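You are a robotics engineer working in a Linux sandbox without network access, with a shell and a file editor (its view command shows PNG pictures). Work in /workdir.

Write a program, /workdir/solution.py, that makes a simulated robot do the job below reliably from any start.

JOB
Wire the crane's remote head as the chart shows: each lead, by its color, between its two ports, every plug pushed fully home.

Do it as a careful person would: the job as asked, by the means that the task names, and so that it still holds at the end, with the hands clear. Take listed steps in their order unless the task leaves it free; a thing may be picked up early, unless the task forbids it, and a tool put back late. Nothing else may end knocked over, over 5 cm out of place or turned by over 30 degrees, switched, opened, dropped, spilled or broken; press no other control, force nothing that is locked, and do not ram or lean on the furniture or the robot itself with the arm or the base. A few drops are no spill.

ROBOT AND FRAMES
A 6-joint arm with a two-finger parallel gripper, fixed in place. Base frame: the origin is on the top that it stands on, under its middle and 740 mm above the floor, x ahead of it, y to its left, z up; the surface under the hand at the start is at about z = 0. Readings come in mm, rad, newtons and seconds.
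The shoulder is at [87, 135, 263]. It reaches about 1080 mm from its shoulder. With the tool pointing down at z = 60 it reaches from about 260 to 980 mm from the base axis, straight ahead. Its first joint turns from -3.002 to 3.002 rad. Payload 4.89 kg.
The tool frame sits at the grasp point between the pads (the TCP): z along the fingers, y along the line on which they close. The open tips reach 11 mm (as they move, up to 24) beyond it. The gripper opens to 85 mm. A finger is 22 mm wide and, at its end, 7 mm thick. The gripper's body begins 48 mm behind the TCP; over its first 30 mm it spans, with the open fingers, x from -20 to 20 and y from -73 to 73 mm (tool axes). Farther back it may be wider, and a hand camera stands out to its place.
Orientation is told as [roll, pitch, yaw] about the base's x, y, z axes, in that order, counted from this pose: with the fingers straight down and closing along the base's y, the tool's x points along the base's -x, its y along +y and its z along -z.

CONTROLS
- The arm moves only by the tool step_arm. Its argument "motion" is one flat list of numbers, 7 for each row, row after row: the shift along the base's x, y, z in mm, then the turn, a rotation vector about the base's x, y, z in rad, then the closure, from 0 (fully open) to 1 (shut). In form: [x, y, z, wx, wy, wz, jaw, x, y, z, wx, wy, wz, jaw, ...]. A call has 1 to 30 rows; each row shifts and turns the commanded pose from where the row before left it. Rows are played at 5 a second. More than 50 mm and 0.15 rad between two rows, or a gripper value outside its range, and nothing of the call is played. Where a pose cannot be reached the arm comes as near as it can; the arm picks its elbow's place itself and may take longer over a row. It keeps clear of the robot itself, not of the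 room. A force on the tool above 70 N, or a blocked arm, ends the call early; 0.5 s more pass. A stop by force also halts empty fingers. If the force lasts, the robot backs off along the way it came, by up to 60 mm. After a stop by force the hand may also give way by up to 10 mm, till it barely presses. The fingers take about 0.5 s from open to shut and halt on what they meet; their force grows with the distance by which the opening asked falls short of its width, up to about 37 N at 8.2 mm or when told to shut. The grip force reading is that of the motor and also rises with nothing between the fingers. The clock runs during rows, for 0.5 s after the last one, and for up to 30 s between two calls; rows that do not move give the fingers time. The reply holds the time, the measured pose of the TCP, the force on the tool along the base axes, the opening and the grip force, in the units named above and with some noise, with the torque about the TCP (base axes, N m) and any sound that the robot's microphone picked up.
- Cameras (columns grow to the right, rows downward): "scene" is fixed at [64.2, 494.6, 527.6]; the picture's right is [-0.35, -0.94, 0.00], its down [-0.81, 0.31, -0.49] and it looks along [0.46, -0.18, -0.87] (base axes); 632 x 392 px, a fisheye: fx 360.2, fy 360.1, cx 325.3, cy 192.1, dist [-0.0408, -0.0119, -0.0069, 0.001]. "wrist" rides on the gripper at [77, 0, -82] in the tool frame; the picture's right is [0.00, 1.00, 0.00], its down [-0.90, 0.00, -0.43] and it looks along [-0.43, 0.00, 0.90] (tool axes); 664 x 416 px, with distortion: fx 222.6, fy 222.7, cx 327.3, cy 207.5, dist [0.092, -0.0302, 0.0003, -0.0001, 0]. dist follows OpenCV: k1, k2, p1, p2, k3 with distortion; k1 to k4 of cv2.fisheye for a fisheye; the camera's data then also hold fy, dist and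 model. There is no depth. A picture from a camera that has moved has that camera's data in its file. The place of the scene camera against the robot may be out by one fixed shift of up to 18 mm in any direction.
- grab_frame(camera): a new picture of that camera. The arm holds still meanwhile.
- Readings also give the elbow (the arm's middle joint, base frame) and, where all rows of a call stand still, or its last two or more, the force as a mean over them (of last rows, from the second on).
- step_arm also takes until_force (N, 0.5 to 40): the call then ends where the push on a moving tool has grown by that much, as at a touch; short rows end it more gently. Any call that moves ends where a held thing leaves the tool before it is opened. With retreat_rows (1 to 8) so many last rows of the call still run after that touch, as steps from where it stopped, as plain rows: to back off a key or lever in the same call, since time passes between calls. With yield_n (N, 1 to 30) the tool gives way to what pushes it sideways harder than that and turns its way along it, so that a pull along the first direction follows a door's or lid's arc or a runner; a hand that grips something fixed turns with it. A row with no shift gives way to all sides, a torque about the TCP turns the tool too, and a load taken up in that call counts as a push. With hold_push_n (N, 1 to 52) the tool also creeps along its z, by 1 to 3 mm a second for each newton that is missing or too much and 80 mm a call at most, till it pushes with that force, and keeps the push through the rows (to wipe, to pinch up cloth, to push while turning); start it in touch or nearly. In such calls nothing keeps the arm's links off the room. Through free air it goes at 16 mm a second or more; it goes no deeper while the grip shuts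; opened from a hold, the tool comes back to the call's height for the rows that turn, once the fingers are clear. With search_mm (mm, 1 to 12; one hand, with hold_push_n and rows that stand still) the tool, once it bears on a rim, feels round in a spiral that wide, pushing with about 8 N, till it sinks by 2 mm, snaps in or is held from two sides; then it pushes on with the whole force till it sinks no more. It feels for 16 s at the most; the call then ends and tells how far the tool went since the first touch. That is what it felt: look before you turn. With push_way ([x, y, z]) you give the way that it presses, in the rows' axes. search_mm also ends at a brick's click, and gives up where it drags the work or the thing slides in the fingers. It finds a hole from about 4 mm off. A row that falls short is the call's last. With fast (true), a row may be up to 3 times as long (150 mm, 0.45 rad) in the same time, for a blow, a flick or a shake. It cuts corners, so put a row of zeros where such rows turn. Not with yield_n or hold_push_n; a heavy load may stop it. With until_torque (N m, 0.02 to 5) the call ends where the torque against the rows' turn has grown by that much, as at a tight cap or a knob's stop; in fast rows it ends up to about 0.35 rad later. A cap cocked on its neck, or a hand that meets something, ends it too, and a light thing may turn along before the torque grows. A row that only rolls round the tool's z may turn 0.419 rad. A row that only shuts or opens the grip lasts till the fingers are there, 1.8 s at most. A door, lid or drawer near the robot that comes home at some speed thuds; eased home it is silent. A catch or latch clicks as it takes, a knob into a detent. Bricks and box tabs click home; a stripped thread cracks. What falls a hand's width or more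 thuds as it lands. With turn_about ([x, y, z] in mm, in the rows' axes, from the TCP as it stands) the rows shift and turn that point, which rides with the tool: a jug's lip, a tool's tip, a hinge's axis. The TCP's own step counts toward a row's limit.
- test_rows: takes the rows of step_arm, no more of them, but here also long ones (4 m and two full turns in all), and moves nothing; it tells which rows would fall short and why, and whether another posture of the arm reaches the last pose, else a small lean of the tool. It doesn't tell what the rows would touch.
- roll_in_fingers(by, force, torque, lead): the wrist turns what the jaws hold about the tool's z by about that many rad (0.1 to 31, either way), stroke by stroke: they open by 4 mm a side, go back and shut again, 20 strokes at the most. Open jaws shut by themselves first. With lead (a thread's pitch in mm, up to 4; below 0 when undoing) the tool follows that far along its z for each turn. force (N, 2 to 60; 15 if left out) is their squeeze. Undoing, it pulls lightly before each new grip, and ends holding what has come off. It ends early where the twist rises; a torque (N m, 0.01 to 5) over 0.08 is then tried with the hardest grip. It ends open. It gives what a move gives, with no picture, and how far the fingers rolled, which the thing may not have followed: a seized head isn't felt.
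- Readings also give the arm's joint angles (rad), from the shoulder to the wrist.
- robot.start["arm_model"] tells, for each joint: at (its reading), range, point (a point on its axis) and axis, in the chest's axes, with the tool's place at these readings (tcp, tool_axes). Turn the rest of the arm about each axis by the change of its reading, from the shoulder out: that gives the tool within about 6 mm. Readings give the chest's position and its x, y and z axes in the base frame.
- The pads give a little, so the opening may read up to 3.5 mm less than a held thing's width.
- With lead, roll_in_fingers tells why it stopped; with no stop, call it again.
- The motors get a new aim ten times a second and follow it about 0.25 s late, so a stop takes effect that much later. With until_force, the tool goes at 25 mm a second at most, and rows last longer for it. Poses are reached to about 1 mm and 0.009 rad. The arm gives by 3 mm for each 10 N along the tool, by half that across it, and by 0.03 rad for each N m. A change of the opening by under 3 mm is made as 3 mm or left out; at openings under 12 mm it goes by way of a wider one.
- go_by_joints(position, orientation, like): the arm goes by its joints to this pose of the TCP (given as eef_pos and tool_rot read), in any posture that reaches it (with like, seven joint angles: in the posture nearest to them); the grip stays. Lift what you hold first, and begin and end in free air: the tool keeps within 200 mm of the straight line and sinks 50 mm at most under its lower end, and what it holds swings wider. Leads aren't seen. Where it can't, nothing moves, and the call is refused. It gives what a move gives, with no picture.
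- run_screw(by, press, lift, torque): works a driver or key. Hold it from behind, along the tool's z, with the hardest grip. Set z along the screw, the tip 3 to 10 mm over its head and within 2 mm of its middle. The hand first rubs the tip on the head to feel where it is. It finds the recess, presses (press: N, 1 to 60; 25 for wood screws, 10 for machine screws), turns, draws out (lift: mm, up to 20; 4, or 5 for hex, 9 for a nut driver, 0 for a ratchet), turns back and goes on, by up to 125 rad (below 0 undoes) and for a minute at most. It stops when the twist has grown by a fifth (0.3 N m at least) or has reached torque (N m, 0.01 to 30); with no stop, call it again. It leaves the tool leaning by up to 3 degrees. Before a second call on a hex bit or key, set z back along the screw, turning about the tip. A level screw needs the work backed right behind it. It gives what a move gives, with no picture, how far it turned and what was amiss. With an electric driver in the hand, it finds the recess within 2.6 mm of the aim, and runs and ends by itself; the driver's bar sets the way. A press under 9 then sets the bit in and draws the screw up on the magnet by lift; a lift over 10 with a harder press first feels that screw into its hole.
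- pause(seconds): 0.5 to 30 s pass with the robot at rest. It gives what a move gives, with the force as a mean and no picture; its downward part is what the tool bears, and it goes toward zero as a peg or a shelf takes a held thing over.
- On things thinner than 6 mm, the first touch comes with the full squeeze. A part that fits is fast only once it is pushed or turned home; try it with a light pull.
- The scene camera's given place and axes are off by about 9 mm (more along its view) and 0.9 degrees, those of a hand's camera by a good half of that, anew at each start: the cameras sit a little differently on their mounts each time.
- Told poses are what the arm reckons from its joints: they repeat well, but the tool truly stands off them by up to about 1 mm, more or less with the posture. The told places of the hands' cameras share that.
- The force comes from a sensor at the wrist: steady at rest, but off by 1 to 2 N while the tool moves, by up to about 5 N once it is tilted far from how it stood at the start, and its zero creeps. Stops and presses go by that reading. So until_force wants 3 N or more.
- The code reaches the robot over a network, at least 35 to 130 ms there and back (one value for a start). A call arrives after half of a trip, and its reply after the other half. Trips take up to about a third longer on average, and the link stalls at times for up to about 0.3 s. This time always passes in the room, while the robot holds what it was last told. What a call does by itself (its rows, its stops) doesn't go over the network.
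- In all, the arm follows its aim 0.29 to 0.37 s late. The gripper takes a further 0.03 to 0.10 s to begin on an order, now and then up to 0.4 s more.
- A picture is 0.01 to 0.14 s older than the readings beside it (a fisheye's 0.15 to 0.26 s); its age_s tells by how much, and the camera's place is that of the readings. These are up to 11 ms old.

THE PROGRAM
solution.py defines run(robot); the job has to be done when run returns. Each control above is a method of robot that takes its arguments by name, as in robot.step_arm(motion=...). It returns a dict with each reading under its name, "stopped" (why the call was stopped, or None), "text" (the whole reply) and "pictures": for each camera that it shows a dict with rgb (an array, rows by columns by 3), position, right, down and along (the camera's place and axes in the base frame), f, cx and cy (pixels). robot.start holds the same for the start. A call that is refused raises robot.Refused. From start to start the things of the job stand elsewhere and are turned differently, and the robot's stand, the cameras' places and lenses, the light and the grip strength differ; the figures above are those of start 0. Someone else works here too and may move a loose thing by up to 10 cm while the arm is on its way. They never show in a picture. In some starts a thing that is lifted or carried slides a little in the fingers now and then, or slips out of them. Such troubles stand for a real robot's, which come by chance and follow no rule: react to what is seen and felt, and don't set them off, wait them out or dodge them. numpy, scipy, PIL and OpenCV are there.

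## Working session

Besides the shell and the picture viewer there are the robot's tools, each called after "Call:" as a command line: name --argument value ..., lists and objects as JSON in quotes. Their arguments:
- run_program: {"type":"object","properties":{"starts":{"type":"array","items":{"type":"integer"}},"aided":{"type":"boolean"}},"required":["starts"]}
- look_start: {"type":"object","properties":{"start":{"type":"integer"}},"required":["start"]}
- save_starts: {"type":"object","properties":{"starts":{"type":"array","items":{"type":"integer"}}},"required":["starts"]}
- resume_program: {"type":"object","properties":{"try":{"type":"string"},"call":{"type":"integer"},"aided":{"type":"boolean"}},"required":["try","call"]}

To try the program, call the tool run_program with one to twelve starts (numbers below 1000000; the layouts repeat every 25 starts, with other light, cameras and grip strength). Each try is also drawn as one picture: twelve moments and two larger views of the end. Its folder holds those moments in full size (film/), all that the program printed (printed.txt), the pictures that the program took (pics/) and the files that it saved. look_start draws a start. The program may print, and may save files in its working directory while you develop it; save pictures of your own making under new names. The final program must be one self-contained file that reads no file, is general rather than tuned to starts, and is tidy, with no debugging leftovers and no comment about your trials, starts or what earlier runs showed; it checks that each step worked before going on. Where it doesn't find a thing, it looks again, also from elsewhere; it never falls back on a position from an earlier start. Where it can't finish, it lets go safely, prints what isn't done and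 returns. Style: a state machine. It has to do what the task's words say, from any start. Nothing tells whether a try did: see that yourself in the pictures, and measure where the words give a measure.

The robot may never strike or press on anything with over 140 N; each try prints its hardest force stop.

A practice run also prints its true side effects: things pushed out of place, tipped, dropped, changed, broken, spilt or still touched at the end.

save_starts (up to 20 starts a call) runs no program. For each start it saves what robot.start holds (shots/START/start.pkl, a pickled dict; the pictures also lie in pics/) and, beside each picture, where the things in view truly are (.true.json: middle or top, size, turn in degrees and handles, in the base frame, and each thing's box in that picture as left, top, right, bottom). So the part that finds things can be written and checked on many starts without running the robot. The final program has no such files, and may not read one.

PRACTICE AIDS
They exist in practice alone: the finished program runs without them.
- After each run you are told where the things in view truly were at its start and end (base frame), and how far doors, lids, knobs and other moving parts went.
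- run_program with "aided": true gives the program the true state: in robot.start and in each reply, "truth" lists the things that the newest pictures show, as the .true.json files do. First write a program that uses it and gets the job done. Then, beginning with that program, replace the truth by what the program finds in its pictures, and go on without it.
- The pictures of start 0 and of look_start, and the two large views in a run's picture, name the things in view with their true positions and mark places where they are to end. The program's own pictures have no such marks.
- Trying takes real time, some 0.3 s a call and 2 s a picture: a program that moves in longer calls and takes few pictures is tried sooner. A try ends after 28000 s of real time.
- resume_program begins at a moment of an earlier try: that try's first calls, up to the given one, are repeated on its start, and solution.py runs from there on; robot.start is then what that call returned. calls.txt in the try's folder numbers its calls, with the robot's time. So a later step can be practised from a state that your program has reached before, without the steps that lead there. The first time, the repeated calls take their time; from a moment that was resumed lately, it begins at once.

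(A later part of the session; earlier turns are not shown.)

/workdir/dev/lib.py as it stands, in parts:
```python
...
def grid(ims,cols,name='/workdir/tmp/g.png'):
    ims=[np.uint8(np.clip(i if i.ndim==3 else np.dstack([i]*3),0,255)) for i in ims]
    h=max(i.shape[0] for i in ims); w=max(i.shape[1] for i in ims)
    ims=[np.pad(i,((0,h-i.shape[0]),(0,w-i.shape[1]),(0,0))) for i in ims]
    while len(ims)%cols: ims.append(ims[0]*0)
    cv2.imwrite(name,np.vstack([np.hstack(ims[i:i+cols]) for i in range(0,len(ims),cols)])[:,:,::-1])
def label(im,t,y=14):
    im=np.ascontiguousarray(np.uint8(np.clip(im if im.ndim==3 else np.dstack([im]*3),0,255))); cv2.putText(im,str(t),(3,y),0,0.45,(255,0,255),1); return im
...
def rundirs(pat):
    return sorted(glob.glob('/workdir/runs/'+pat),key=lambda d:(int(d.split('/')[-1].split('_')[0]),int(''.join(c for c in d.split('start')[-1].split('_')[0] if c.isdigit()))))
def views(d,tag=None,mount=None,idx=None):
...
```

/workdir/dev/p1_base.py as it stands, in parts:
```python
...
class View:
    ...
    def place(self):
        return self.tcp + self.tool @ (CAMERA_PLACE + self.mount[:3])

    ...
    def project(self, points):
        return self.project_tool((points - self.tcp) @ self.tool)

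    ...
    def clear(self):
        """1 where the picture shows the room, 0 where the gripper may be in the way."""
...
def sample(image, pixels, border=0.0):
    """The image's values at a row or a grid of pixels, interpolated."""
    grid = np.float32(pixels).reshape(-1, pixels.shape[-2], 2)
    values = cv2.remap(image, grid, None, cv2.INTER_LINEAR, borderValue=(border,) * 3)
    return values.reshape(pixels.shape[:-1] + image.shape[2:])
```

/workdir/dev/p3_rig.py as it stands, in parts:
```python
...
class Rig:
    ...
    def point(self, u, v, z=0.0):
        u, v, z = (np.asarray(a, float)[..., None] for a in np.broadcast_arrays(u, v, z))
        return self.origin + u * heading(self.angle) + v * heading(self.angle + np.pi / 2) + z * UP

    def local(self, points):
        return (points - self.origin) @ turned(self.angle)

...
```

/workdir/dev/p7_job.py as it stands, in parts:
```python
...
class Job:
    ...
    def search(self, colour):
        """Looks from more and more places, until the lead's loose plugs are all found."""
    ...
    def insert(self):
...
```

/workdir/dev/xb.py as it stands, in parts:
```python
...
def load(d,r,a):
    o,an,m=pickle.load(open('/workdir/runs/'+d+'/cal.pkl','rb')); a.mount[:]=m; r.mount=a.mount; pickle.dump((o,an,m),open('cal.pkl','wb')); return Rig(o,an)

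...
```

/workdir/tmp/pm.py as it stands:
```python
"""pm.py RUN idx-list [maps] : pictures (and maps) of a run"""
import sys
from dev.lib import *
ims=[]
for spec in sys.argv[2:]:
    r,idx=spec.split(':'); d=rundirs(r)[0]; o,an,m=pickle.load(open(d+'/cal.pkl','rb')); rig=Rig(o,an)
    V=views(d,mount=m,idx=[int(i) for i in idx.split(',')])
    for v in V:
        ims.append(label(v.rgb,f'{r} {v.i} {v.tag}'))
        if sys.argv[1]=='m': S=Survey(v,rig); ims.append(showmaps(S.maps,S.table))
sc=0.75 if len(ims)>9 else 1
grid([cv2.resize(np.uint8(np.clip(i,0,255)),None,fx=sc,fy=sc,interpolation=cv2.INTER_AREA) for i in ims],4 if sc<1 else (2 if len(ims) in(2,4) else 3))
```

View /workdir/tmp/g.png

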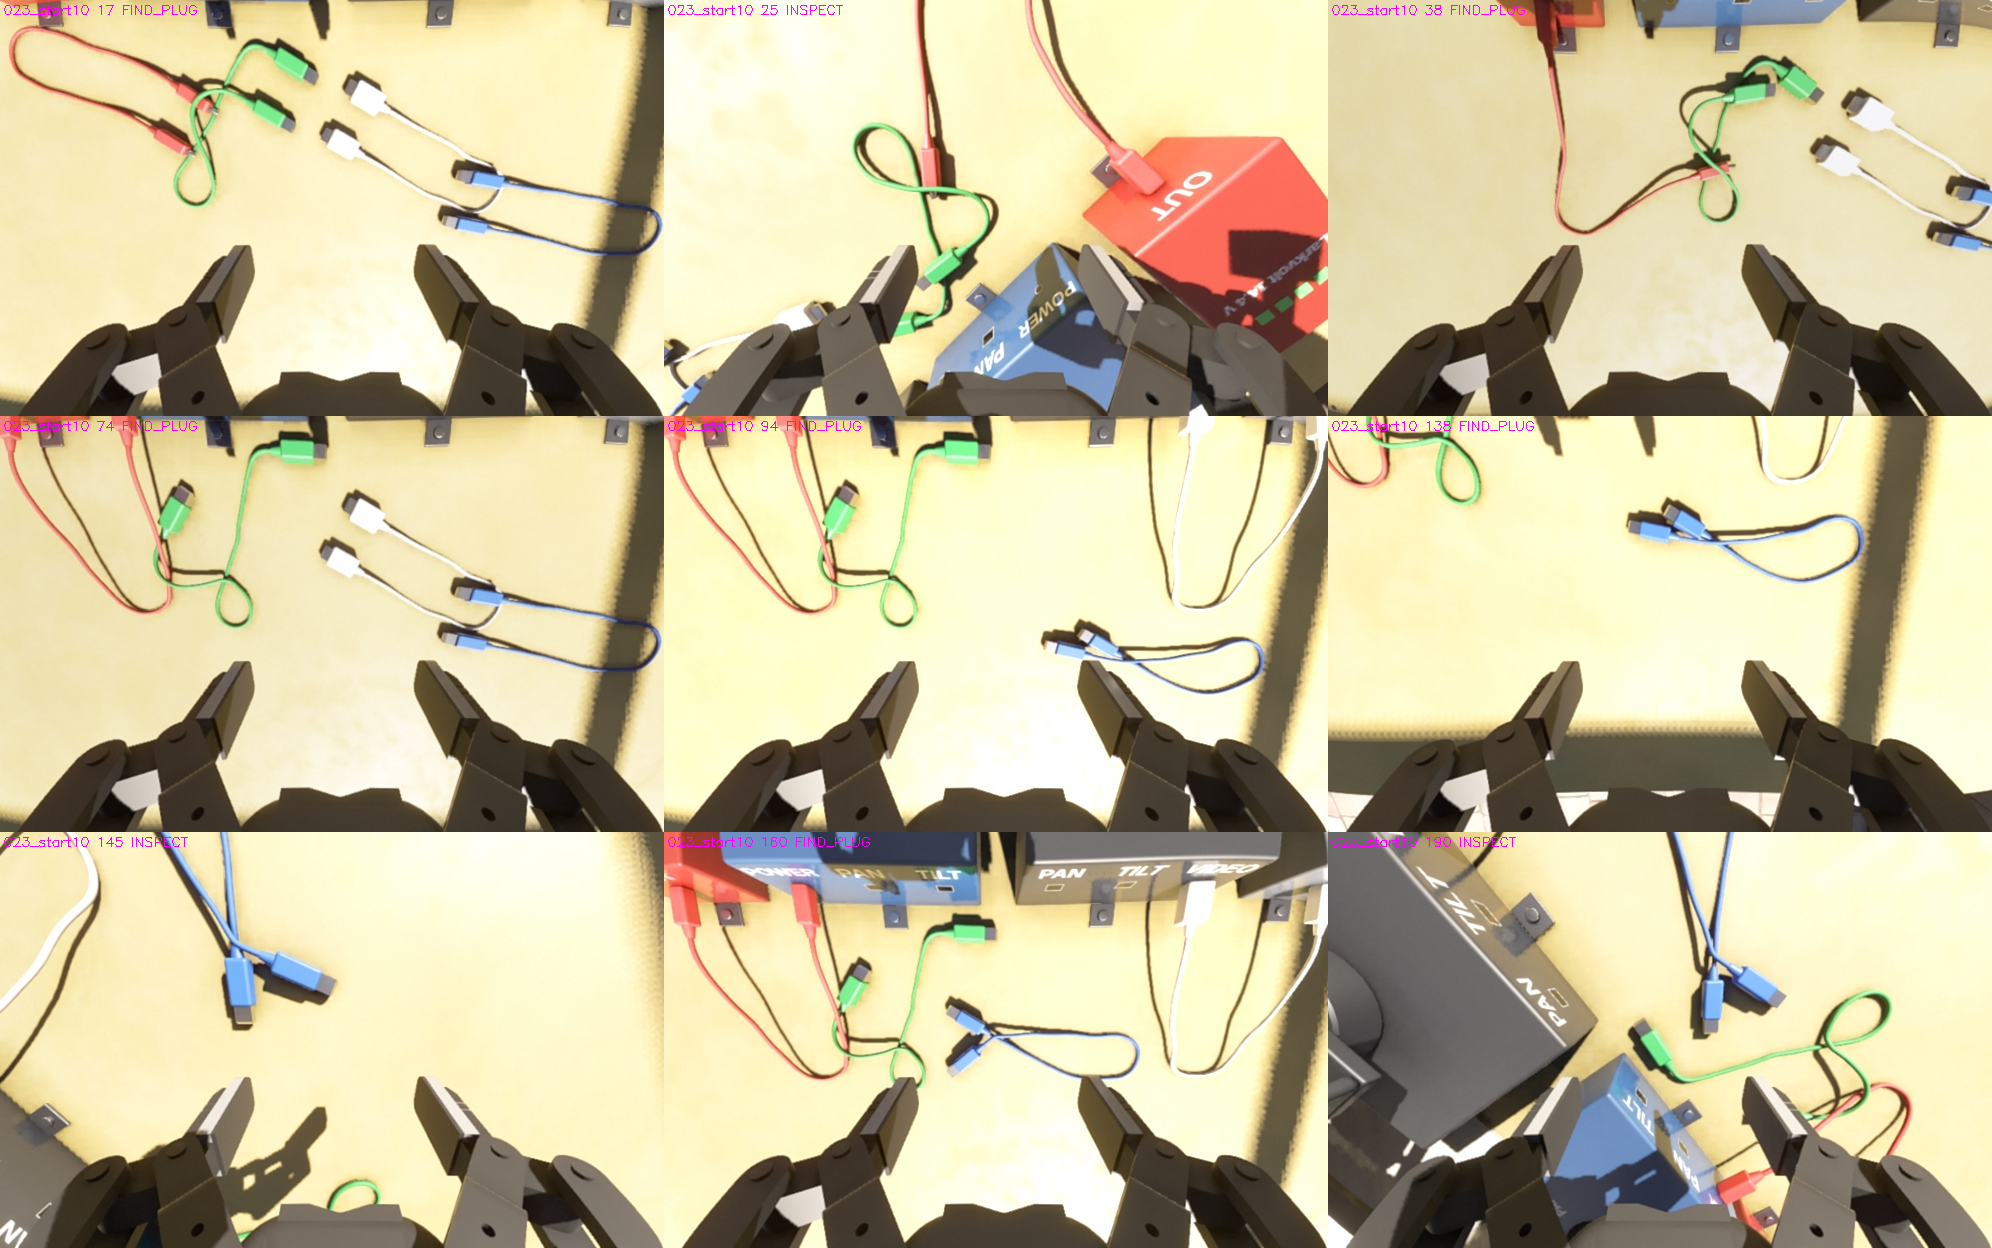

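```bash
cd /workdir; python tmp/lg.py 023_start13 240 640 | cut -c1-330; grep -n "pop\|out of reach" runs/023_start13/moves.txt | sed 's/approached as far as the arm can//' | cut -c1-230 | head -12
```

```text
 ok
[243|58] blue (-293,47,7) hd50 m0.72 err(-3.5,0.0,0.0) dy-2.2>head TILT {L20 b-1 z5.5 op24 sw-50 f254 clr3;L0 roll-19 b2 z1.0 op24 sw-50 f238 clr7} G:w24.5>FIND
[264|63] blue (-317,29,7) hd34 m0.79 err(-3.7,1.0,0.0) dy-1.6>head TILT {L20 b6 z5.5 op24 sw-34 f403 clr4;L25 roll-19 b10 z1.0 op24 sw-34 f245 clr6} G:w12.1 MOVE:to (-216,103,7)
[285|67] blue (-325,36,7) hd34 m0.85 err(-2.5,0.7,0.0) dy0.2>head TILT {no grasp;L0 roll-7 b10 z1.0 op24 sw-34 f4 clr3} G:w15.2 MOVE:to (-220,182,7)
[307|71] blue (-256,139,7) hd49 m0.87 err(-2.2,0.5,0.0) dy1.0>head TILT {L20 b10 z5.5 op30 sw-49 f609 clr47;L-25 b-14 z1.0 op30 sw-49 f0 clr16} G:w15.2 MOVE:to (-208,103,7)
[326|75] blue (-221,108,7) hd51 m0.84 err(-2.2,0.5,0.0) dy0.5>head TILT {L20 b10 z5.5 op30 sw-51 f332 clr18;L0 roll7 b-6 z1.0 op30 sw-51 f27 clr11} G:w15.5 MOVE:to (-195,145,7)
[347|80] blue (-204,146,7) hd75 m0.87 err(-1.0,0.7,-0.3) dy0.7 tp-2>head TILT {L0 b8 z1.5 op30 sw-75 f410 clr27;L0 roll19 b2 z1.0 op24 sw-75 f37 clr63} G:w16.7 MOVE:to (-204,101,7)
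[366|84] blue (-205,108,7) hd60 m0.86 err(-1.4,0.6,0.0) dy0.7>head TILT {L0 b4 z1.5 op24 sw-60 f150 clr25} G:w14.9 C:(1.7,-0.3,0.4) p0 y1 I:0.9:11 True ok
[399|90] blue (-172,163,7) hd106 m0.78 err(-0.8,1.2,-2.2) dy-0.1 tp-9>ctl TILT {L0 b4 z1.5 op30 sw-106 f9 clr31} G:w14.9 C:(1.1,0.0,2.7) p-9 y0 I:push 15.3:-0 12.0:-0 11.5:4 9.8:7 9.1:10 7.9:13 7.8:19 7.6:26 7.1:34 False>PUT_BACK PUT_BACK:
[433|95] blue (-138,187,7) hd93 m0.83 err(-0.7,0.7,-2.0) dy-0.0>ctl TILT {L0 b4 z1.5 op30 sw-93 f0 clr42} G:w29.4>FIND
[448|99] blue (-138,187,7) hd93 m0.85 err(-0.8,0.1,-2.0) dy0.1>ctl TILT {L20 b2 z1.5 op30 sw-93 f0 clr7} G:w15.2 C:(1.2,0.5,0.7) p-2 y0 I:push 14.8:0 12.4:1 10.8:5 10.7:8 9.3:13 7.8:16 7.2:21 6.9:25 6.1:30 4.9:33 False>PUT_BACK PUT_BACK:
[483|104] blue (-139,188,7) hd93 m0.84 err(-1.0,0.5,-2.0) dy-0.5>ctl TILT {L20 b2 z1.5 op30 sw-93 f0 clr8} G:w15.2 C:(1.1,0.5,0.8) p0 y1 I:0.7:11S True ok
[516|110] CHECK_ALL CHECK_ALL:head VID False m0.00 (-0.8,-7.7,0.0) true (68.1,8.6,-29.5);head VID False m0.01 (-1.1,-7.7,0.0) true (68.1,8.6,-29.5)
[540|122] white (-115,494,7) hd135 m0.70 err(-465.7,-32.3,103.9) dy149.6 tp13>head VID {} GIVEUP
[548|126] white (-205,33,7) hd178 m0.66 err(-8.8,-0.3,-1.5) dy-166.8 tp13>head VID {no grasp;L-25 roll-13 b-14 z1.0 op36 sw-178 f1947 clr4} G:w11.5 MOVE:to (-261,204,7)
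[577|134] white (-198,384,11) hd139 m0.79 SIDE err(-340.2,-84.9,79.1) dy154.2 tp13>head VID {} GIVEUP
[587|139] white (-201,38,7) hd128 m0.56 err(-14.8,2.7,-0.2) dy143.3 tp13>head VID {} GIVEUP
[611|151] white (-215,348,11) hd74 m0.69 SIDE err(-301.9,-91.1,70.2) dy89.4 tp13>head VID {} GIVEUP
[619|155] white (-293,497,7) hd145 m0.79 err(-423.4,-205.4,94.2) dy159.9 tp13>head VID {} GIVEUP
[627|159] white (-208,25,11) hd2 m0.77 SIDE err(-0.2,-1.5,0.6) dy17.3 tp13>head VID {} GIVEUP
12:12 FIND_DEVICES t 19.9 8 {} [477.2, -630.1, 426.0] [0.004, -0.347, 2.969] F [1.1, -1.3, -0.2] w 85.2 0.1 q7 2.265  ['out of reach, : row 4 (row 4: joint 3 at its end (1 is at the shoulder); short by 36.0 mm and 0.0 rad)']
14:14 MEASURE_PORTS t 23.2 10 {} [378.2, -755.8, 161.2] [0.008, -0.829, 3.098] F [1.8, -2.7, -1.8] w 85.2 0.0 q7 2.213  ['out of reach, : row 9 (row 9: joint 3 at its end (1 is at the shoulder); short by 25.0 mm and 0.035 rad)']
28:28 MEASURE_PORTS t 42.6 14 {} [349.2, -635.8, 120.6] [-0.009, -0.105, 1.888] F [-0.9, 0.5, -0.5] w 85.2 0.1 q7 3.06  ['out of reach, : row 12 (row 12: joint 6 at its end (1 is at the shoulder); short by 9.0 mm and 0.122 rad)']
260:260 GRASP t 343.0 2 {} [284.4, -400.7, 44.1] [-0.333, 0.004, -2.271] F [0.5, -0.7, 0.1] w 23.6 0.1 q7 1.033  ['heard: pop']
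545:545 INSPECT t 771.2 9 {} [748.6, -549.4, 95.8] [0.002, 0.162, -0.595] F [0.0, -0.1, 0.0] w 84.9 0.1 q7 -0.218  ['out of reach, : row 7 (row 7: joint 3 at its end (1 is at the shoulder); short by 33.0 mm and 0.087 rad)']
547:547 INSPECT t 772.1 4 {} [744.7, -557.3, 93.6] [0.0, 0.159, -0.614] F [0.6, 0.6, 0.8] w 84.9 0.0 q7 -0.209  ['out of reach, : row 1 (row 1: joint 3 at its end (1 is at the shoulder); short by 30.0 mm and 0.052 rad)']
549:549 FIND_PLUG t 773.2 7 {} [744.6, -557.1, 95.6] [0.0, 0.159, -0.597] F [0.4, 0.1, 0.4] w 84.9 0.1 q7 -0.225  ['out of reach, : row 1 (row 1: joint 3 at its end (1 is at the shoulder); short by 11.0 mm and 0.087 rad)']
555:555 FIND_PLUG t 779.4 6 {} [566.0, -715.8, 160.3] [-0.004, 0.258, 0.0] F [1.3, 0.0, 0.6] w 84.9 0.0 q7 -1.031  ['out of reach, : row 1 (row 1: joint 3 at its end (1 is at the shoulder); short by 7.0 mm and 0.0 rad)']
576:576 MOVE_ASIDE t 814.4 2 {} [293.5, -479.7, 38.5] [-0.229, 0.445, -0.037] F [1.5, -0.5, 0.3] w 36.3 0.1 q7 -1.175  ['mean force: [1.42, 0.04, 0.79]', 'heard: pop']
602:602 FIND_PLUG t 849.5 17 {} [547.9, -730.0, 159.9] [-0.004, 0.257, -0.002] F [1.5, 0.5, 0.3] w 85.2 0.1 q7 -1.058  ['out of reach, : row 13 (row 13: joint 3 at its end (1 is at the shoulder); short by 11.0 mm and 0.0 rad)']
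606:606 FIND_PLUG t 856.5 5 {} [413.0, -815.7, 160.6] [-0.003, 0.258, 0.007] F [1.0, -0.1, 0.3] w 85.2 0.1 q7 -1.244  ['out of reach, : row 2 (row 2: joint 3 at its end (1 is at the shoulder); short by 14.0 mm and 0.0 rad)']
666:666 FIND_PLUG t 941.7 14 {} [540.1, -735.3, 160.2] [0.0, 0.258, 0.003] F [1.2, 0.4, -0.1] w 85.2 0.1 q7 -1.073  ['out of reach, : row 10 (row 10: joint 3 at its end (1 is at the shoulder); short by 12.0 mm and 0.0 rad)']
```

```bash
cd /workdir; python tmp/lg.py 023_start14 90 260 | cut -c1-250; echo;  python tmp/lg.py 023_start16 60 580 | cut -c1-420
```

```text
 ok
[103|30] white (-280,50,7) hd67 m0.90 err(-1.0,-0.6,-0.5) dy-0.4>mon VID {no grasp;L0 roll-13 b2 z1.0 op36 sw-67 f0 clr5} G:w21.9 MOVE:to (-199,109,7)
[125|36] white (-230,96,7) hd35 m0.91 err(-1.4,-0.2,-0.5) dy0.5>mon VID {L-33 b8 z1.5 op30 sw-35 f2525 clr43;L-25 b-14 z5.5 op30 sw-35 f60 clr6} G:w20.7 MOVE:to (-150,96,7)
[144|40] white (-16,382,11) hd-165 m0.69 SIDE err(-27.1,288.3,1.3) dy133.4 tp-4>mon VID {} GIVEUP
[154|45] white (-140,109,7) hd-62 m0.69 err(-8.2,-10.5,-1.4) dy-123.7 tp-4>head VID {L-33 b8 z5.5 op36 sw62 f1451 clr69;L-25 roll13 b10 z1.0 op36 sw62 f1130 clr44} G:w36.0>FIND
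[180|54] white (-150,99,7) hd35 m0.93 err(-0.7,-0.8,-0.5) dy0.0>mon VID {L0 b1 z5.5 op30 sw-35 f817 clr30;L0 b-6 z1.0 op36 sw-35 f22 clr25} G:w21.3 MOVE:to (-90,99,7)
[199|58] white (-91,102,7) hd35 m0.93 err(-0.9,0.2,-0.5) dy0.5>mon VID {L0 b1 z5.5 op30 sw-35 f1019 clr30;L0 b-6 z1.0 op36 sw-35 f53 clr25} G:w21.3 MOVE:to (-31,102,7)
[218|62] white (-31,105,7) hd38 m0.85 err(-1.3,-0.7,-2.2) dy1.1 tp-7>mon VID {L0 b1 z5.5 op30 sw-38 f1911 clr37;L0 b-6 z1.0 op30 sw-38 f55 clr34} G:w21.3 MOVE:to (-91,105,7)
[237|66] white (-90,108,7) hd37 m0.90 err(-0.9,0.2,-0.6) dy0.2 tp-1>mon VID {L0 b1 z5.5 op30 sw-37 f2592 clr30;L0 b-14 z1.0 op36 sw-37 f0 clr25} G:w21.3 MOVE:to (-33,90,7)
[256|70] white (-33,92,7) hd38 m0.91 err(-1.1,0.1,-0.7) dy0.2 tp-2>mon VID {L0 b1 z5.5 op30 sw-38 f1477 clr35;L0 b-6 z1.0 op30 sw-38 f51 clr30}

 ok
[72|24] red (52,118,7) hd-86 m0.87 err(-0.1,-0.1,-0.5) dy-0.2>ctl POWER {L-18 b2 z1.5 op22 sw86 f541 clr46;L0 roll-7 b-6 z5.5 op28 sw86 f73 clr61} G:w13.1 MOVE:to (-24,142,7)
[92|28] red (-24,145,7) hd-85 m0.82 err(-0.1,0.1,-0.5) dy0.4>ctl POWER {L-33 b0 z1.5 op22 sw85 f617 clr82;L0 b-14 z1.0 op28 sw85 f0 clr33} G:w13.1 MOVE:to (11,193,7)
[111|32] red (10,195,7) hd-86 m0.82 err(-0.6,-0.6,-0.5) dy0.1>ctl POWER {L-18 b10 z5.5 op28 sw86 f362 clr85;L0 roll19 b2 z1.0 op22 sw86 f70 clr49} G:w14.0 MOVE:to (-25,147,7)
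[131|36] red (-25,149,7) hd-84 m0.82 err(-0.2,-0.5,-0.5) dy1.2>ctl POWER {L-33 b4 z1.5 op22 sw84 f491 clr88;L0 b-6 z1.0 op28 sw84 f28 clr38} G:w13.1 MOVE:to (10,198,7)
[150|40] red (10,199,7) hd-87 m0.82 err(-0.2,0.1,-0.5) dy-0.0>ctl POWER {L-18 b10 z1.5 op22 sw87 f482 clr89;L0 roll19 b2 z1.0 op22 sw87 f0 clr48} G:w14.0 MOVE:to (-26,151,7)
[170|44] red (-26,154,7) hd-86 m0.83 err(-0.3,-0.2,-0.5) dy0.9>ctl POWER {L-18 b-1 z1.5 op28 sw86 f404 clr88;L0 b-6 z1.0 op28 sw86 f0 clr39} G:w13.1 MOVE:to (9,202,7)
[189|48] red (9,204,7) hd-88 m0.82 err(-0.3,0.2,-0.5) dy0.6>ctl POWER {L-18 b10 z1.5 op28 sw88 f589 clr91;L0 b-6 z1.0 op28 sw88 f86 clr84} G:w12.9 MOVE:to (-26,156,7)
[209|52] red (-27,158,7) hd-87 m0.82 err(-0.7,-0.4,-0.5) dy0.2>ctl POWER {L-18 b-1 z1.5 op28 sw87 f275 clr92;L0 b2 z1.0 op28 sw87 f82 clr44} G:w13.1 MOVE:to (54,217,7)
[228|56] red (53,219,7) hd-95 m0.83 err(-0.1,0.2,-0.5) dy0.1>ctl POWER {L-18 b10 z1.5 op28 sw95 f49 clr100} G:w13.1 C:(0.9,-0.2,1.0) p1 y-0 I:0.3:10S True ok
[260|62] white (-188,77,7) hd89 m0.87 err(-0.2,-0.3,-0.5) dy-1.4>mon VID {L0 b4 z5.5 op36 sw-89 f57 clr13} G:w21.2 C:(0.8,0.4,0.2) p0 y-0 I:-0.6:15 True ok
[296|70] white (-202,135,7) hd65 m0.88 err(-0.2,0.1,-0.5) dy-1.1>head VID {L0 b4 z1.5 op36 sw-65 f53 clr26} G:w21.2 C:(0.8,0.2,-0.2) p0 y-0 I:-0.3:14 True ok
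[329|76] green (-114,62,7) hd-113 m0.90 err(-0.9,0.5,0.0) dy0.2>ctl PAN {no grasp;L0 roll7 b2 z1.0 op30 sw113 f8 clr8} G:w15.2 MOVE:to (-162,97,7)
[354|82] green (-161,99,7) hd-116 m0.87 err(-0.0,0.6,-1.3) dy-0.2 tp-3>ctl PAN {L-33 b0 z1.5 op30 sw116 f0 clr8} G:w15.2 C:(0.5,-0.2,1.0) p-2 y-0 I:push 13.7:0 11.7:0 10.3:3 8.9:5 6.5:7 6.4:12 5.8:17 5.5:22 5.1:26 3.5:29 -0.9:24 -1.0:29 -4.5:29 -6.7:29 False>PUT_BACK PUT_BACK:
[393|87] green (-151,91,7) hd-119 m0.66 err(0.3,2.3,-9.1) dy-3.6 tp-9>ctl PAN {L-18 b-1 z1.5 op30 sw119 f2149 clr11;L0 roll7 b-6 z1.0 op30 sw119 f33 clr33} G:w30.4>FIND
[407|92] green (-143,93,7) hd-96 m0.59 err(-6.3,-2.6,-10.1) dy19.3 tp-9>ctl PAN {L-18 b-1 z1.5 op30 sw96 f143 clr21} G:w14.7 C:(7.5,-0.7,8.5) p-14 y-1 I:push 17.5:7 17.5:10 False;push 17.1:0 16.9:8 16.4:13 False>PUT_BACK PUT_BACK:
[457|106] green (-152,92,7) hd-103 m0.79 err(0.1,0.7,-3.2) dy-1.8 tp-10>ctl PAN {L-33 b0 z1.5 op30 sw103 f0 clr11} G:w15.2 C:(0.1,0.5,3.2) p-10 y-0 I:push 14.1:0 12.2:-0 10.1:3 9.3:8 8.7:13 7.3:16 7.1:23 7.0:28 5.3:30 0.7:24 0.5:29 -3.2:26 -4.7:30 -7.8:28 False>PUT_BACK PUT_BACK:
[496|111] green (-102,91,7) hd-68 m0.75 err(-0.9,-0.0,0.0) dy-2.1>ctl PAN {L-33 b0 z1.5 op30 sw68 f0 clr42} G:w15.2 C:(0.9,-0.0,1.0) p0 y-0 I:0.6:13 True ok
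[541|123] green (-17,26,7) hd-70 m0.88 err(4.2,6.1,-14.2) dy-3.5 tp-37>head PAN {} GIVEUP
[549|126] FIND
[570|136] green (-24,27,7) hd-43 m0.59 err(9.2,2.1,-10.5) dy22.6 tp-37>head PAN {no grasp;no grasp} GIVEUP
[578|139]
```

```bash
cd /workdir; python - <<'E'
import sys; sys.path.insert(0,'/workdir')
from dev.lib import *
ims={}
C=pickle.load(open('/workdir/tmp/cal.pkl','rb'))
for d,(o,a,m) in C.items():
    k=int(d.split('start')[-1])%25; rig=Rig(o,a); V=views(d,mount=m)
    g=rig.point(*np.meshgrid(np.arange(230,-470,-1.4),np.arange(-10,300,1.4)),5)
    best=np.zeros(g.shape[:2]); im=np.zeros(g.shape)
    for v in V:
        if v.place[2]<200 : continue
        px=v.project(g); dd=v.place-g; r=np.linalg.norm(dd,axis=-1); w=sample(v.clear(),px)*dd[...,2]/r/r*(rig.local(v.place)[1]>0)
        im[w>best]=sample(v.rgb,px)[w>best]; best=np.maximum(best,w)
    ims[k]=label(im,k)
print(sorted(ims))
grid([ims[k] for k in sorted(ims)],4)
E
```

```text
[1, 2, 3, 4, 6, 7, 8, 9, 10, 11, 12, 13, 14, 15, 16, 17, 18, 19, 21, 22, 23, 24]
```

View /workdir/tmp/g.png

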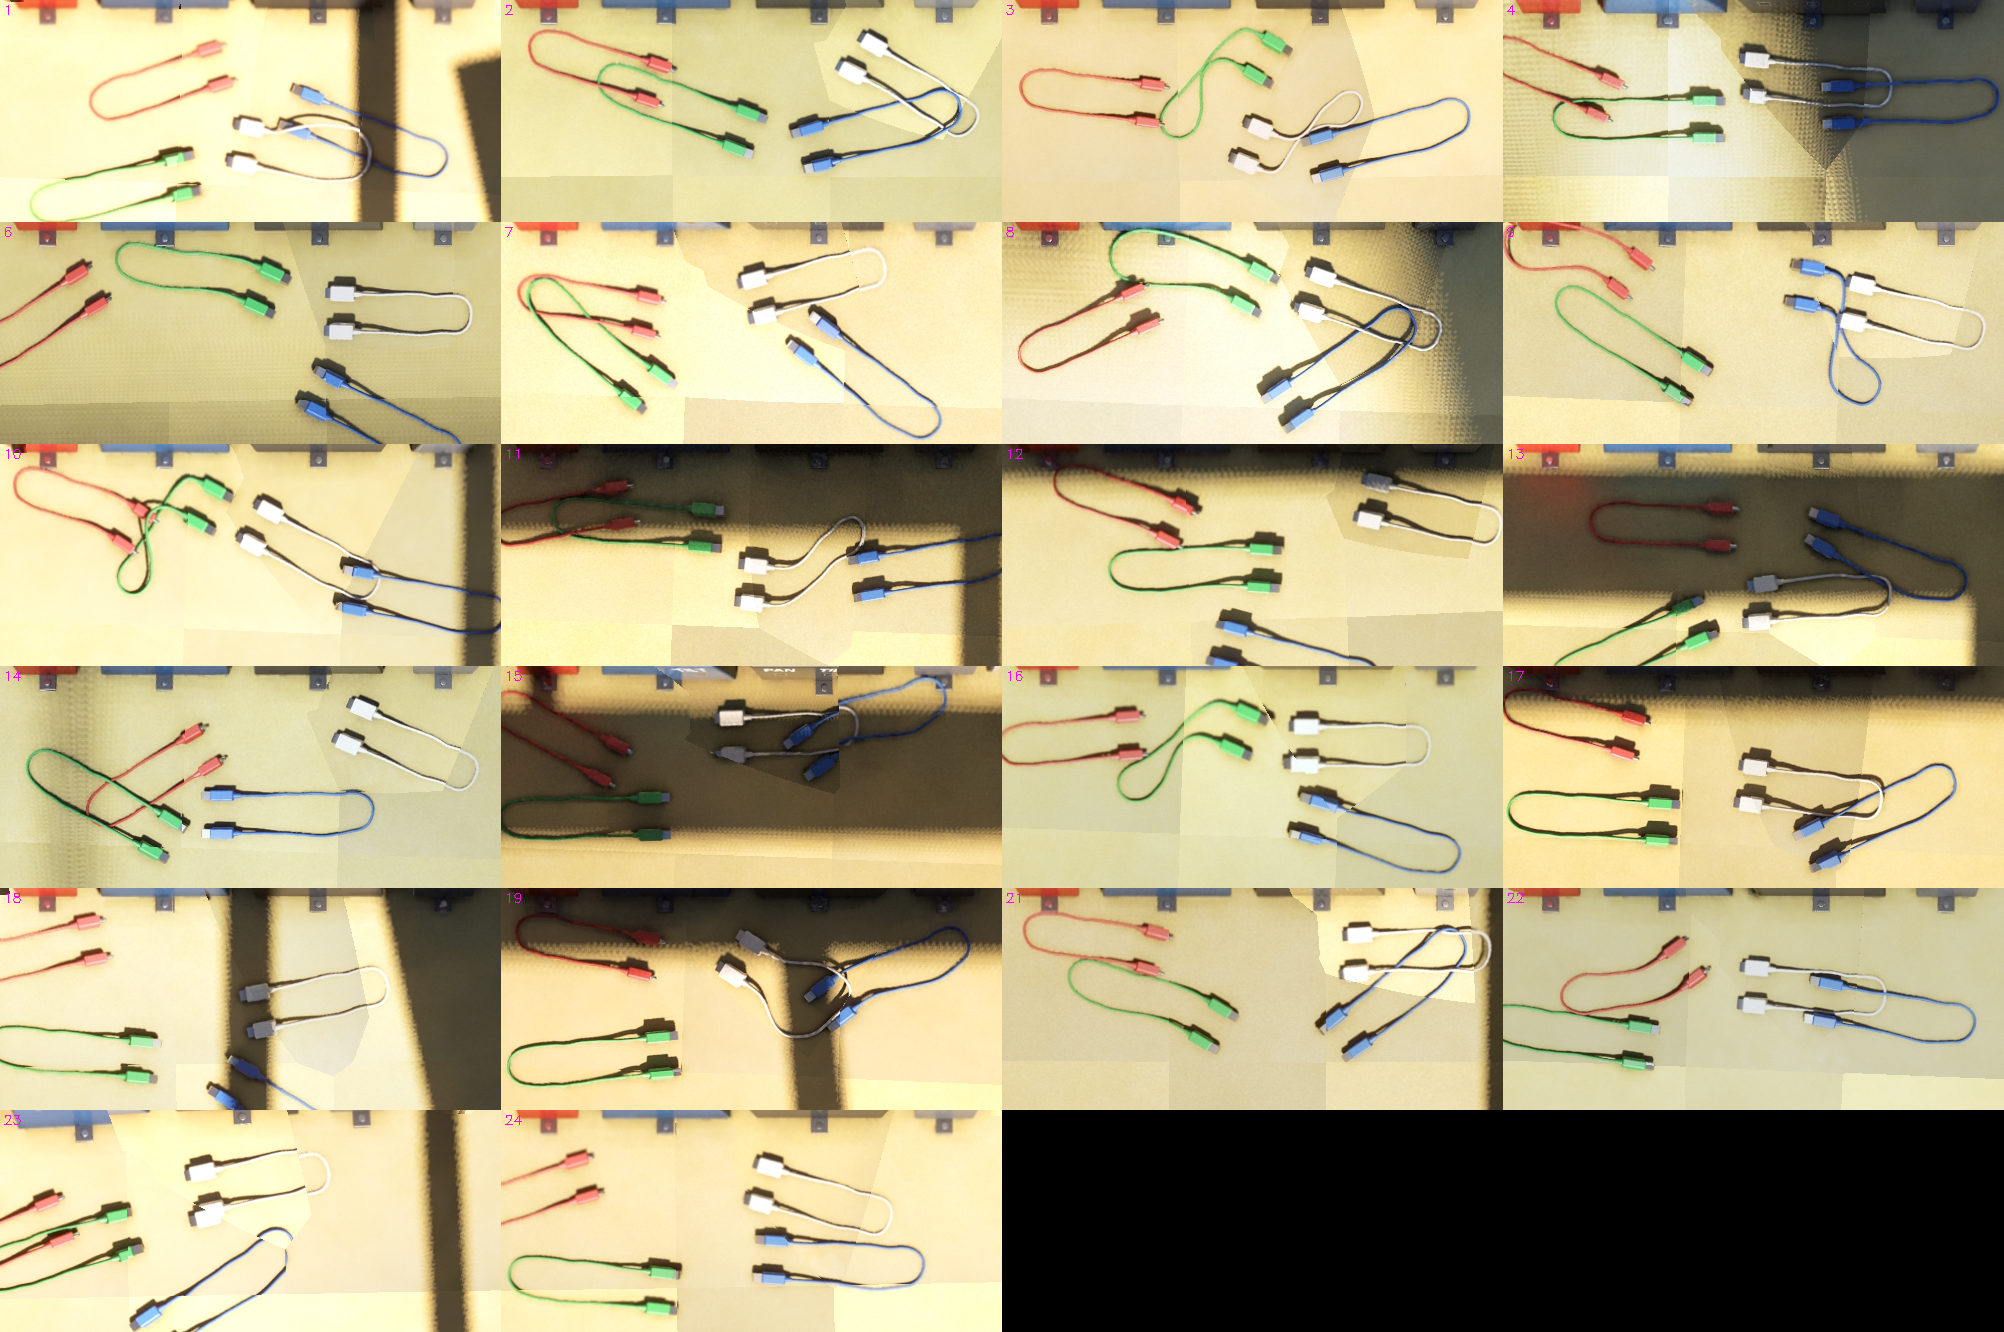

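```bash
cd /workdir; python - <<'E'
import re,glob,numpy as np
R={}; bad=[]; ih=[]
for d in sorted(glob.glob('runs/02[23]_*')):
    col=None
    for l in open(d+'/log.txt'):
        m=re.search(r'INSPECT -> GRASP (\w+) .*err\((.*?)\) dy([-\d.]+) tp([-\d]+)',l)
        if m:
            col=m.group(1); 
            if abs(float(m.group(3)))>120 and col!='red': print('flip?',d[5:],l[:95].strip())
        m=re.search(r'inhand err\((.*?)\) pitch([-\d]+) yaw([-\d]+)',l)
        if m: e=eval(m.group(1))+(int(m.group(2)),); ih.append(e)
        if l.startswith('   push'):
            P=[(float(a),float(b)) for a,b in re.findall(r'([-\d.]+):([-\d]+)',l)]; ok=l.strip().endswith('True')
            k=next((i for i,(g,f) in enumerate(P) if f>=7),len(P)-1); 
            if ok: R.setdefault(col,[]).append((P[k][0],max(f for g,f in P[:-1]) if len(P)>1 else 0,P[-1][0]))
            else: print(d[5:],col,e,l.strip()[5:150])
for c,v in R.items(): v=np.array(v); print(c,len(v),'gap at 7N',np.percentile(v[:,0],[0,10,50,90,100]).round(1),'peak',np.percentile(v[:,1],[0,50,90,100]),'end',np.percentile(v[:,2],[0,50,100]).round(1))
ih=np.array(ih); print(len(ih),np.percentile(ih,[2,10,50,90,98],axis=0).round(1).T)
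E
python tmp/pm.py m 023_start14:59,63 023_start16:29,37 
```

```text
flip? 023_start12 [148|41] INSPECT -> GRASP white (-246,98,7) hd-113 m0.72 err(4.7,-0.1,-0.5) dy-172.6 tp0 -> mon
023_start12 white (-13.3, 1.0, 13.6, 1) 12.4:14 10.8:15(5,1) 8.5:17 6.1:17(6,-1) 4.3:18(6,-1) 1.8:19(7,-1) -0.8:19 -2.0:24 -2.9:33 False
flip? 023_start12 [183|46] INSPECT -> GRASP white (-235,93,7) hd-104 m0.73 err(4.6,0.2,-0.5) dy-171.9 tp0 -> moni
023_start12 white (-7.3, 0.6, 13.4, -2) 12.9:17 11.3:18 9.5:20(4,-3) 6.5:19 4.3:19(4,-5) 1.7:20(0,-5) -0.9:20 -3.0:19(4,-6) -6.6:18(-1,-6) False
023_start13 blue (1.1, 0.0, 2.7, -9) 15.3:-0 12.0:-0 11.5:4 9.8:7 9.1:10 7.9:13 7.8:19 7.6:26 7.1:34 False
023_start13 blue (1.2, 0.5, 0.7, -2) 14.8:0 12.4:1 10.8:5 10.7:8 9.3:13 7.8:16 7.2:21 6.9:25 6.1:30 4.9:33 False
flip? 023_start13 [558|131] INSPECT -> GRASP white (-205,33,7) hd178 m0.66 err(-8.8,-0.3,-1.5) dy-166.8 tp13 -> h
flip? 023_start13 [699|195] INSPECT -> GRASP blue (-207,47,7) hd-178 m0.56 err(-15.0,-0.5,-14.1) dy168.5 tp8 -> h
023_start13 blue (2.6, 0.4, 2.6, -9) 15.1:0 13.3:3 12.5:8 10.7:10(-2,4) 8.9:13(1,4) 8.9:18(-1,5) 8.7:25(0,5) 8.4:32(-1,5) False
flip? 023_start14 [166|51] INSPECT -> GRASP white (-140,109,7) hd-62 m0.69 err(-8.2,-10.5,-1.4) dy-123.7 tp-4 ->
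023_start16 green (0.5, -0.2, 1.0, -2) 13.7:0 11.7:0 10.3:3 8.9:5 6.5:7 6.4:12 5.8:17 5.5:22 5.1:26 3.5:29 -0.9:24 -1.0:29 -4.5:29 -6.7:29 False
023_start16 green (7.5, -0.7, 8.5, -14) 17.5:7 17.5:10 False
023_start16 green (7.5, -0.7, 8.5, -14) 17.1:0 16.9:8 16.4:13 False
023_start16 green (0.1, 0.5, 3.2, -10) 14.1:0 12.2:-0 10.1:3 9.3:8 8.7:13 7.3:16 7.1:23 7.0:28 5.3:30 0.7:24 0.5:29 -3.2:26 -4.7:30 -7.8:28 False
flip? 023_start9 [296|71] INSPECT -> GRASP blue (-67,147,7) hd-74 m0.73 err(0.5,-0.7,-3.3) dy-178.7 tp-12 -> hea
023_start9 blue (0.1, 0.2, 2.7, -11) 15.4:0 13.6:2 11.6:5 10.8:8 9.1:12 8.1:15 6.8:20 5.4:24 3.9:27 2.9:30(4,-3) 0.9:32 -4.1:25 -4.1:32 -4.1:38 False
red 29 gap at 7N [5.4 6.1 6.9 7.4 7.9] peak [11. 14. 15. 16.] end [-0.2  0.4  1.3]
white 28 gap at 7N [-0.4  3.5  5.3  5.8  7.8] peak [ 6.  13.  15.3 20. ] end [-2.7 -0.2  1.2]
green 27 gap at 7N [5.  5.3 5.7 6.8 9.6] peak [10. 14. 15. 15.] end [-0.3  0.4  1. ]
blue 28 gap at 7N [ 5.4  5.6  6.7  9.2 12.2] peak [10.  13.  15.3 17. ] end [0.2 0.8 1.8]
121 [[-0.7 -0.2  0.6  1.6  2.3]
 [-0.8 -0.6  0.   0.5  0.7]
 [-0.6 -0.3  0.2  0.9  6.4]
 [-9.6  0.   0.   1.   2.6]]
```

View /workdir/tmp/g.png

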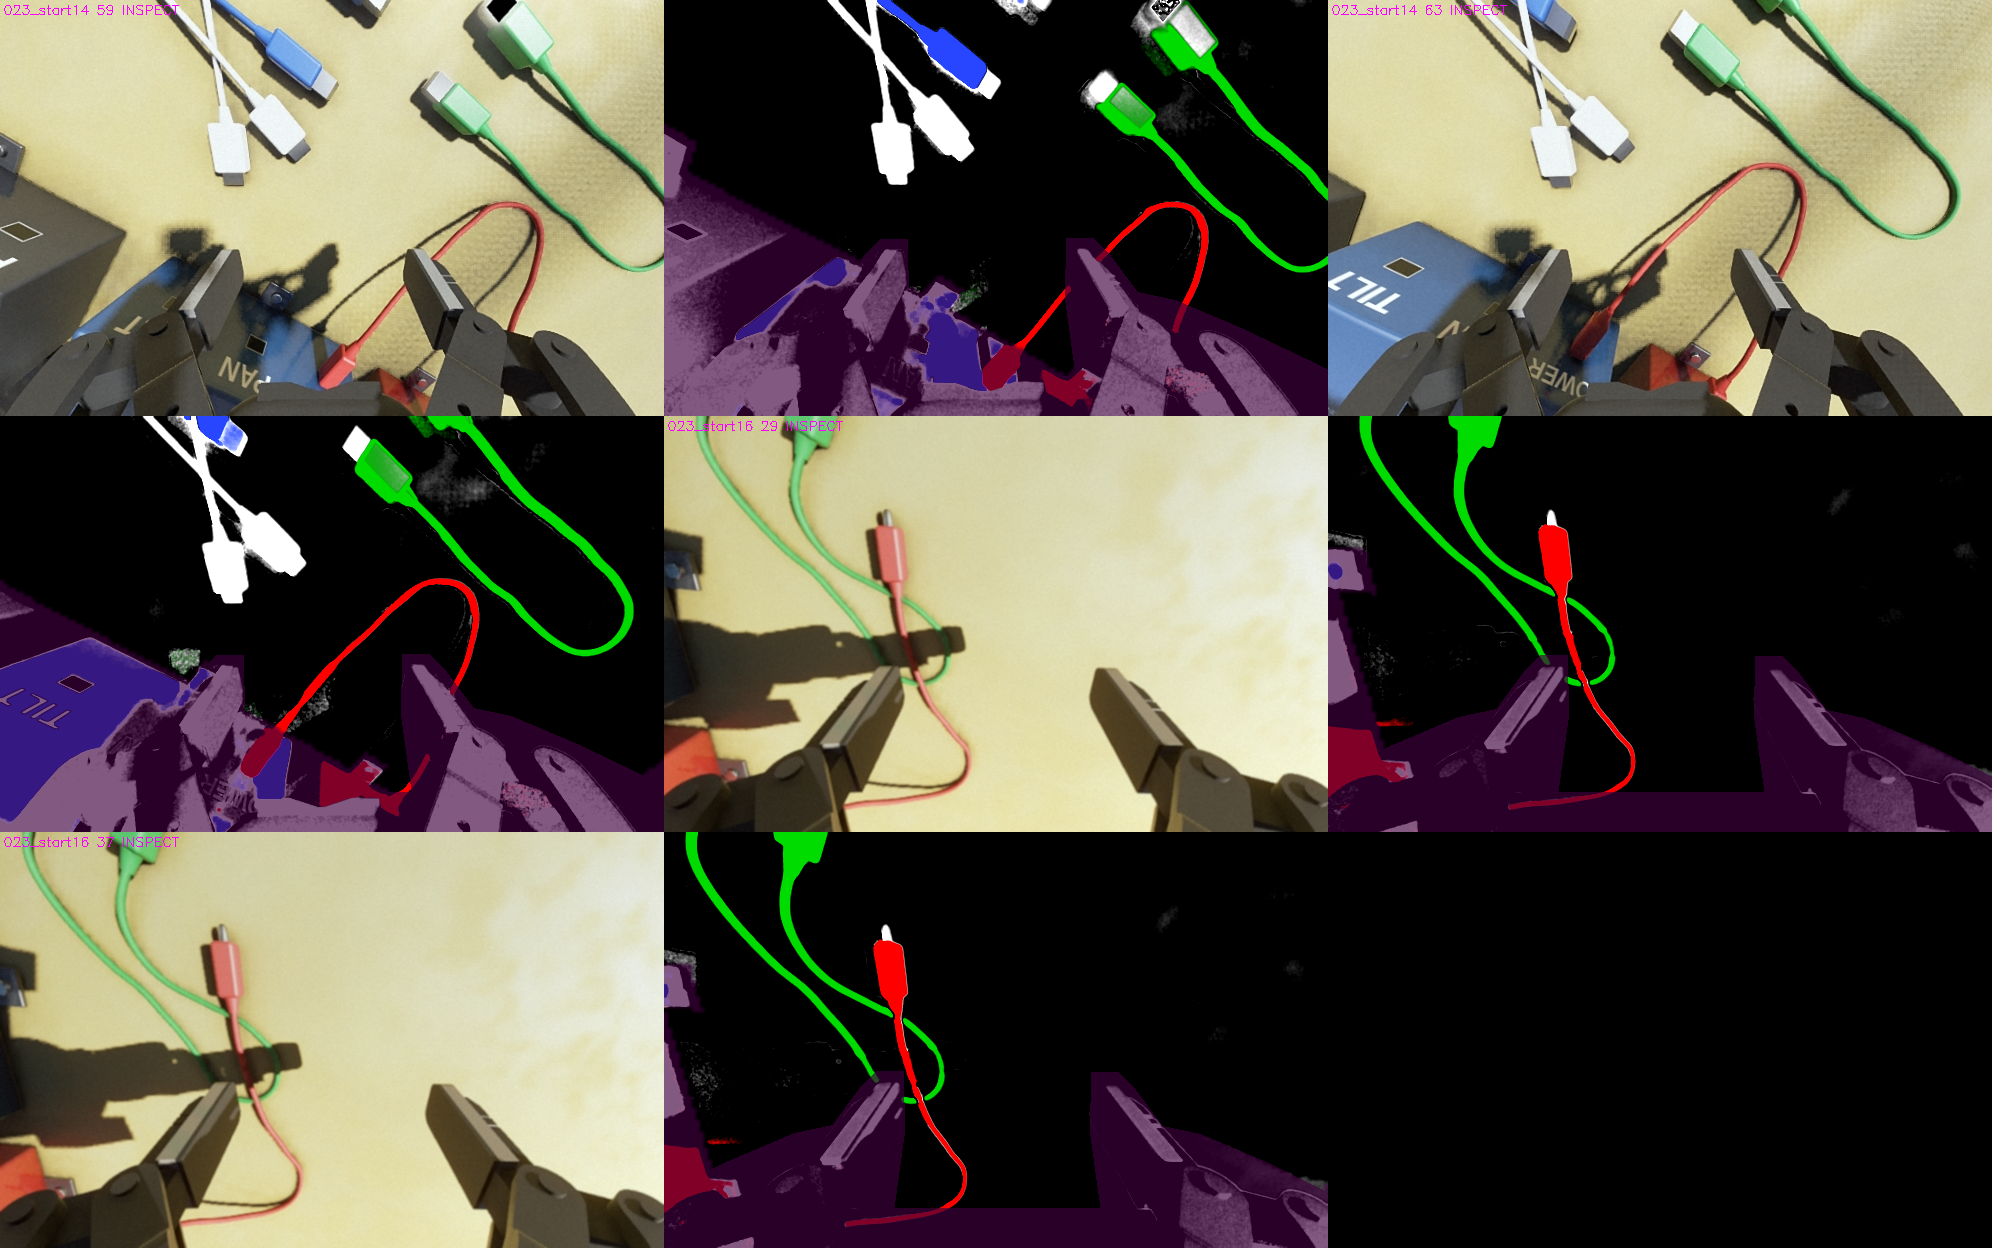

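```bash
cd /workdir; python - <<'E'
import sys,re; sys.path.insert(0,'/workdir')
from dev.lib import *
ims=[]
for r in ('023_start9','023_start12','023_start13','023_start16'):
    d=rundirs(r)[0]; L=open(d+'/log.txt').read().split('\n'); idx=[]
    for l in L:
        m=re.match(r'\[(\d+)\|(\d+)\] INSERT -> PUT',l)
        if m: idx.append(int(m.group(2))-1)
    for v in views(d,idx=idx):
        ims.append(label(cv2.resize(np.uint8(255*(v.rgb[:330,130:530]/255)**.8),None,fx=1.2,fy=1.2),f'{r} {v.i}'))
        q=min([t for t in v.truth if 'plug' in t['name']],key=lambda t:np.linalg.norm(t['centre']-v.tcp)); print(r,v.i,q['name'],q['yaw'],q['tilt'],q['foot_top_z'])
grid(ims,4)
E
```

```text
023_start9 74 blue plug -90.0 79 [59.0, 81.0]
023_start12 44 white plug -90.0 91 [74.0, 88.0]
023_start12 49 white plug -90.0 88 [74.0, 88.0]
023_start13 94 blue plug 90.0 81 [58.0, 79.0]
023_start13 103 blue plug 90.0 88 [60.0, 76.0]
023_start13 206 blue plug 90.0 81 [59.0, 80.0]
023_start16 86 green plug 90.0 88 [61.0, 77.0]
023_start16 105 green plug 89.0 76 [63.0, 87.0]
023_start16 110 green plug 90.0 80 [60.0, 82.0]
```

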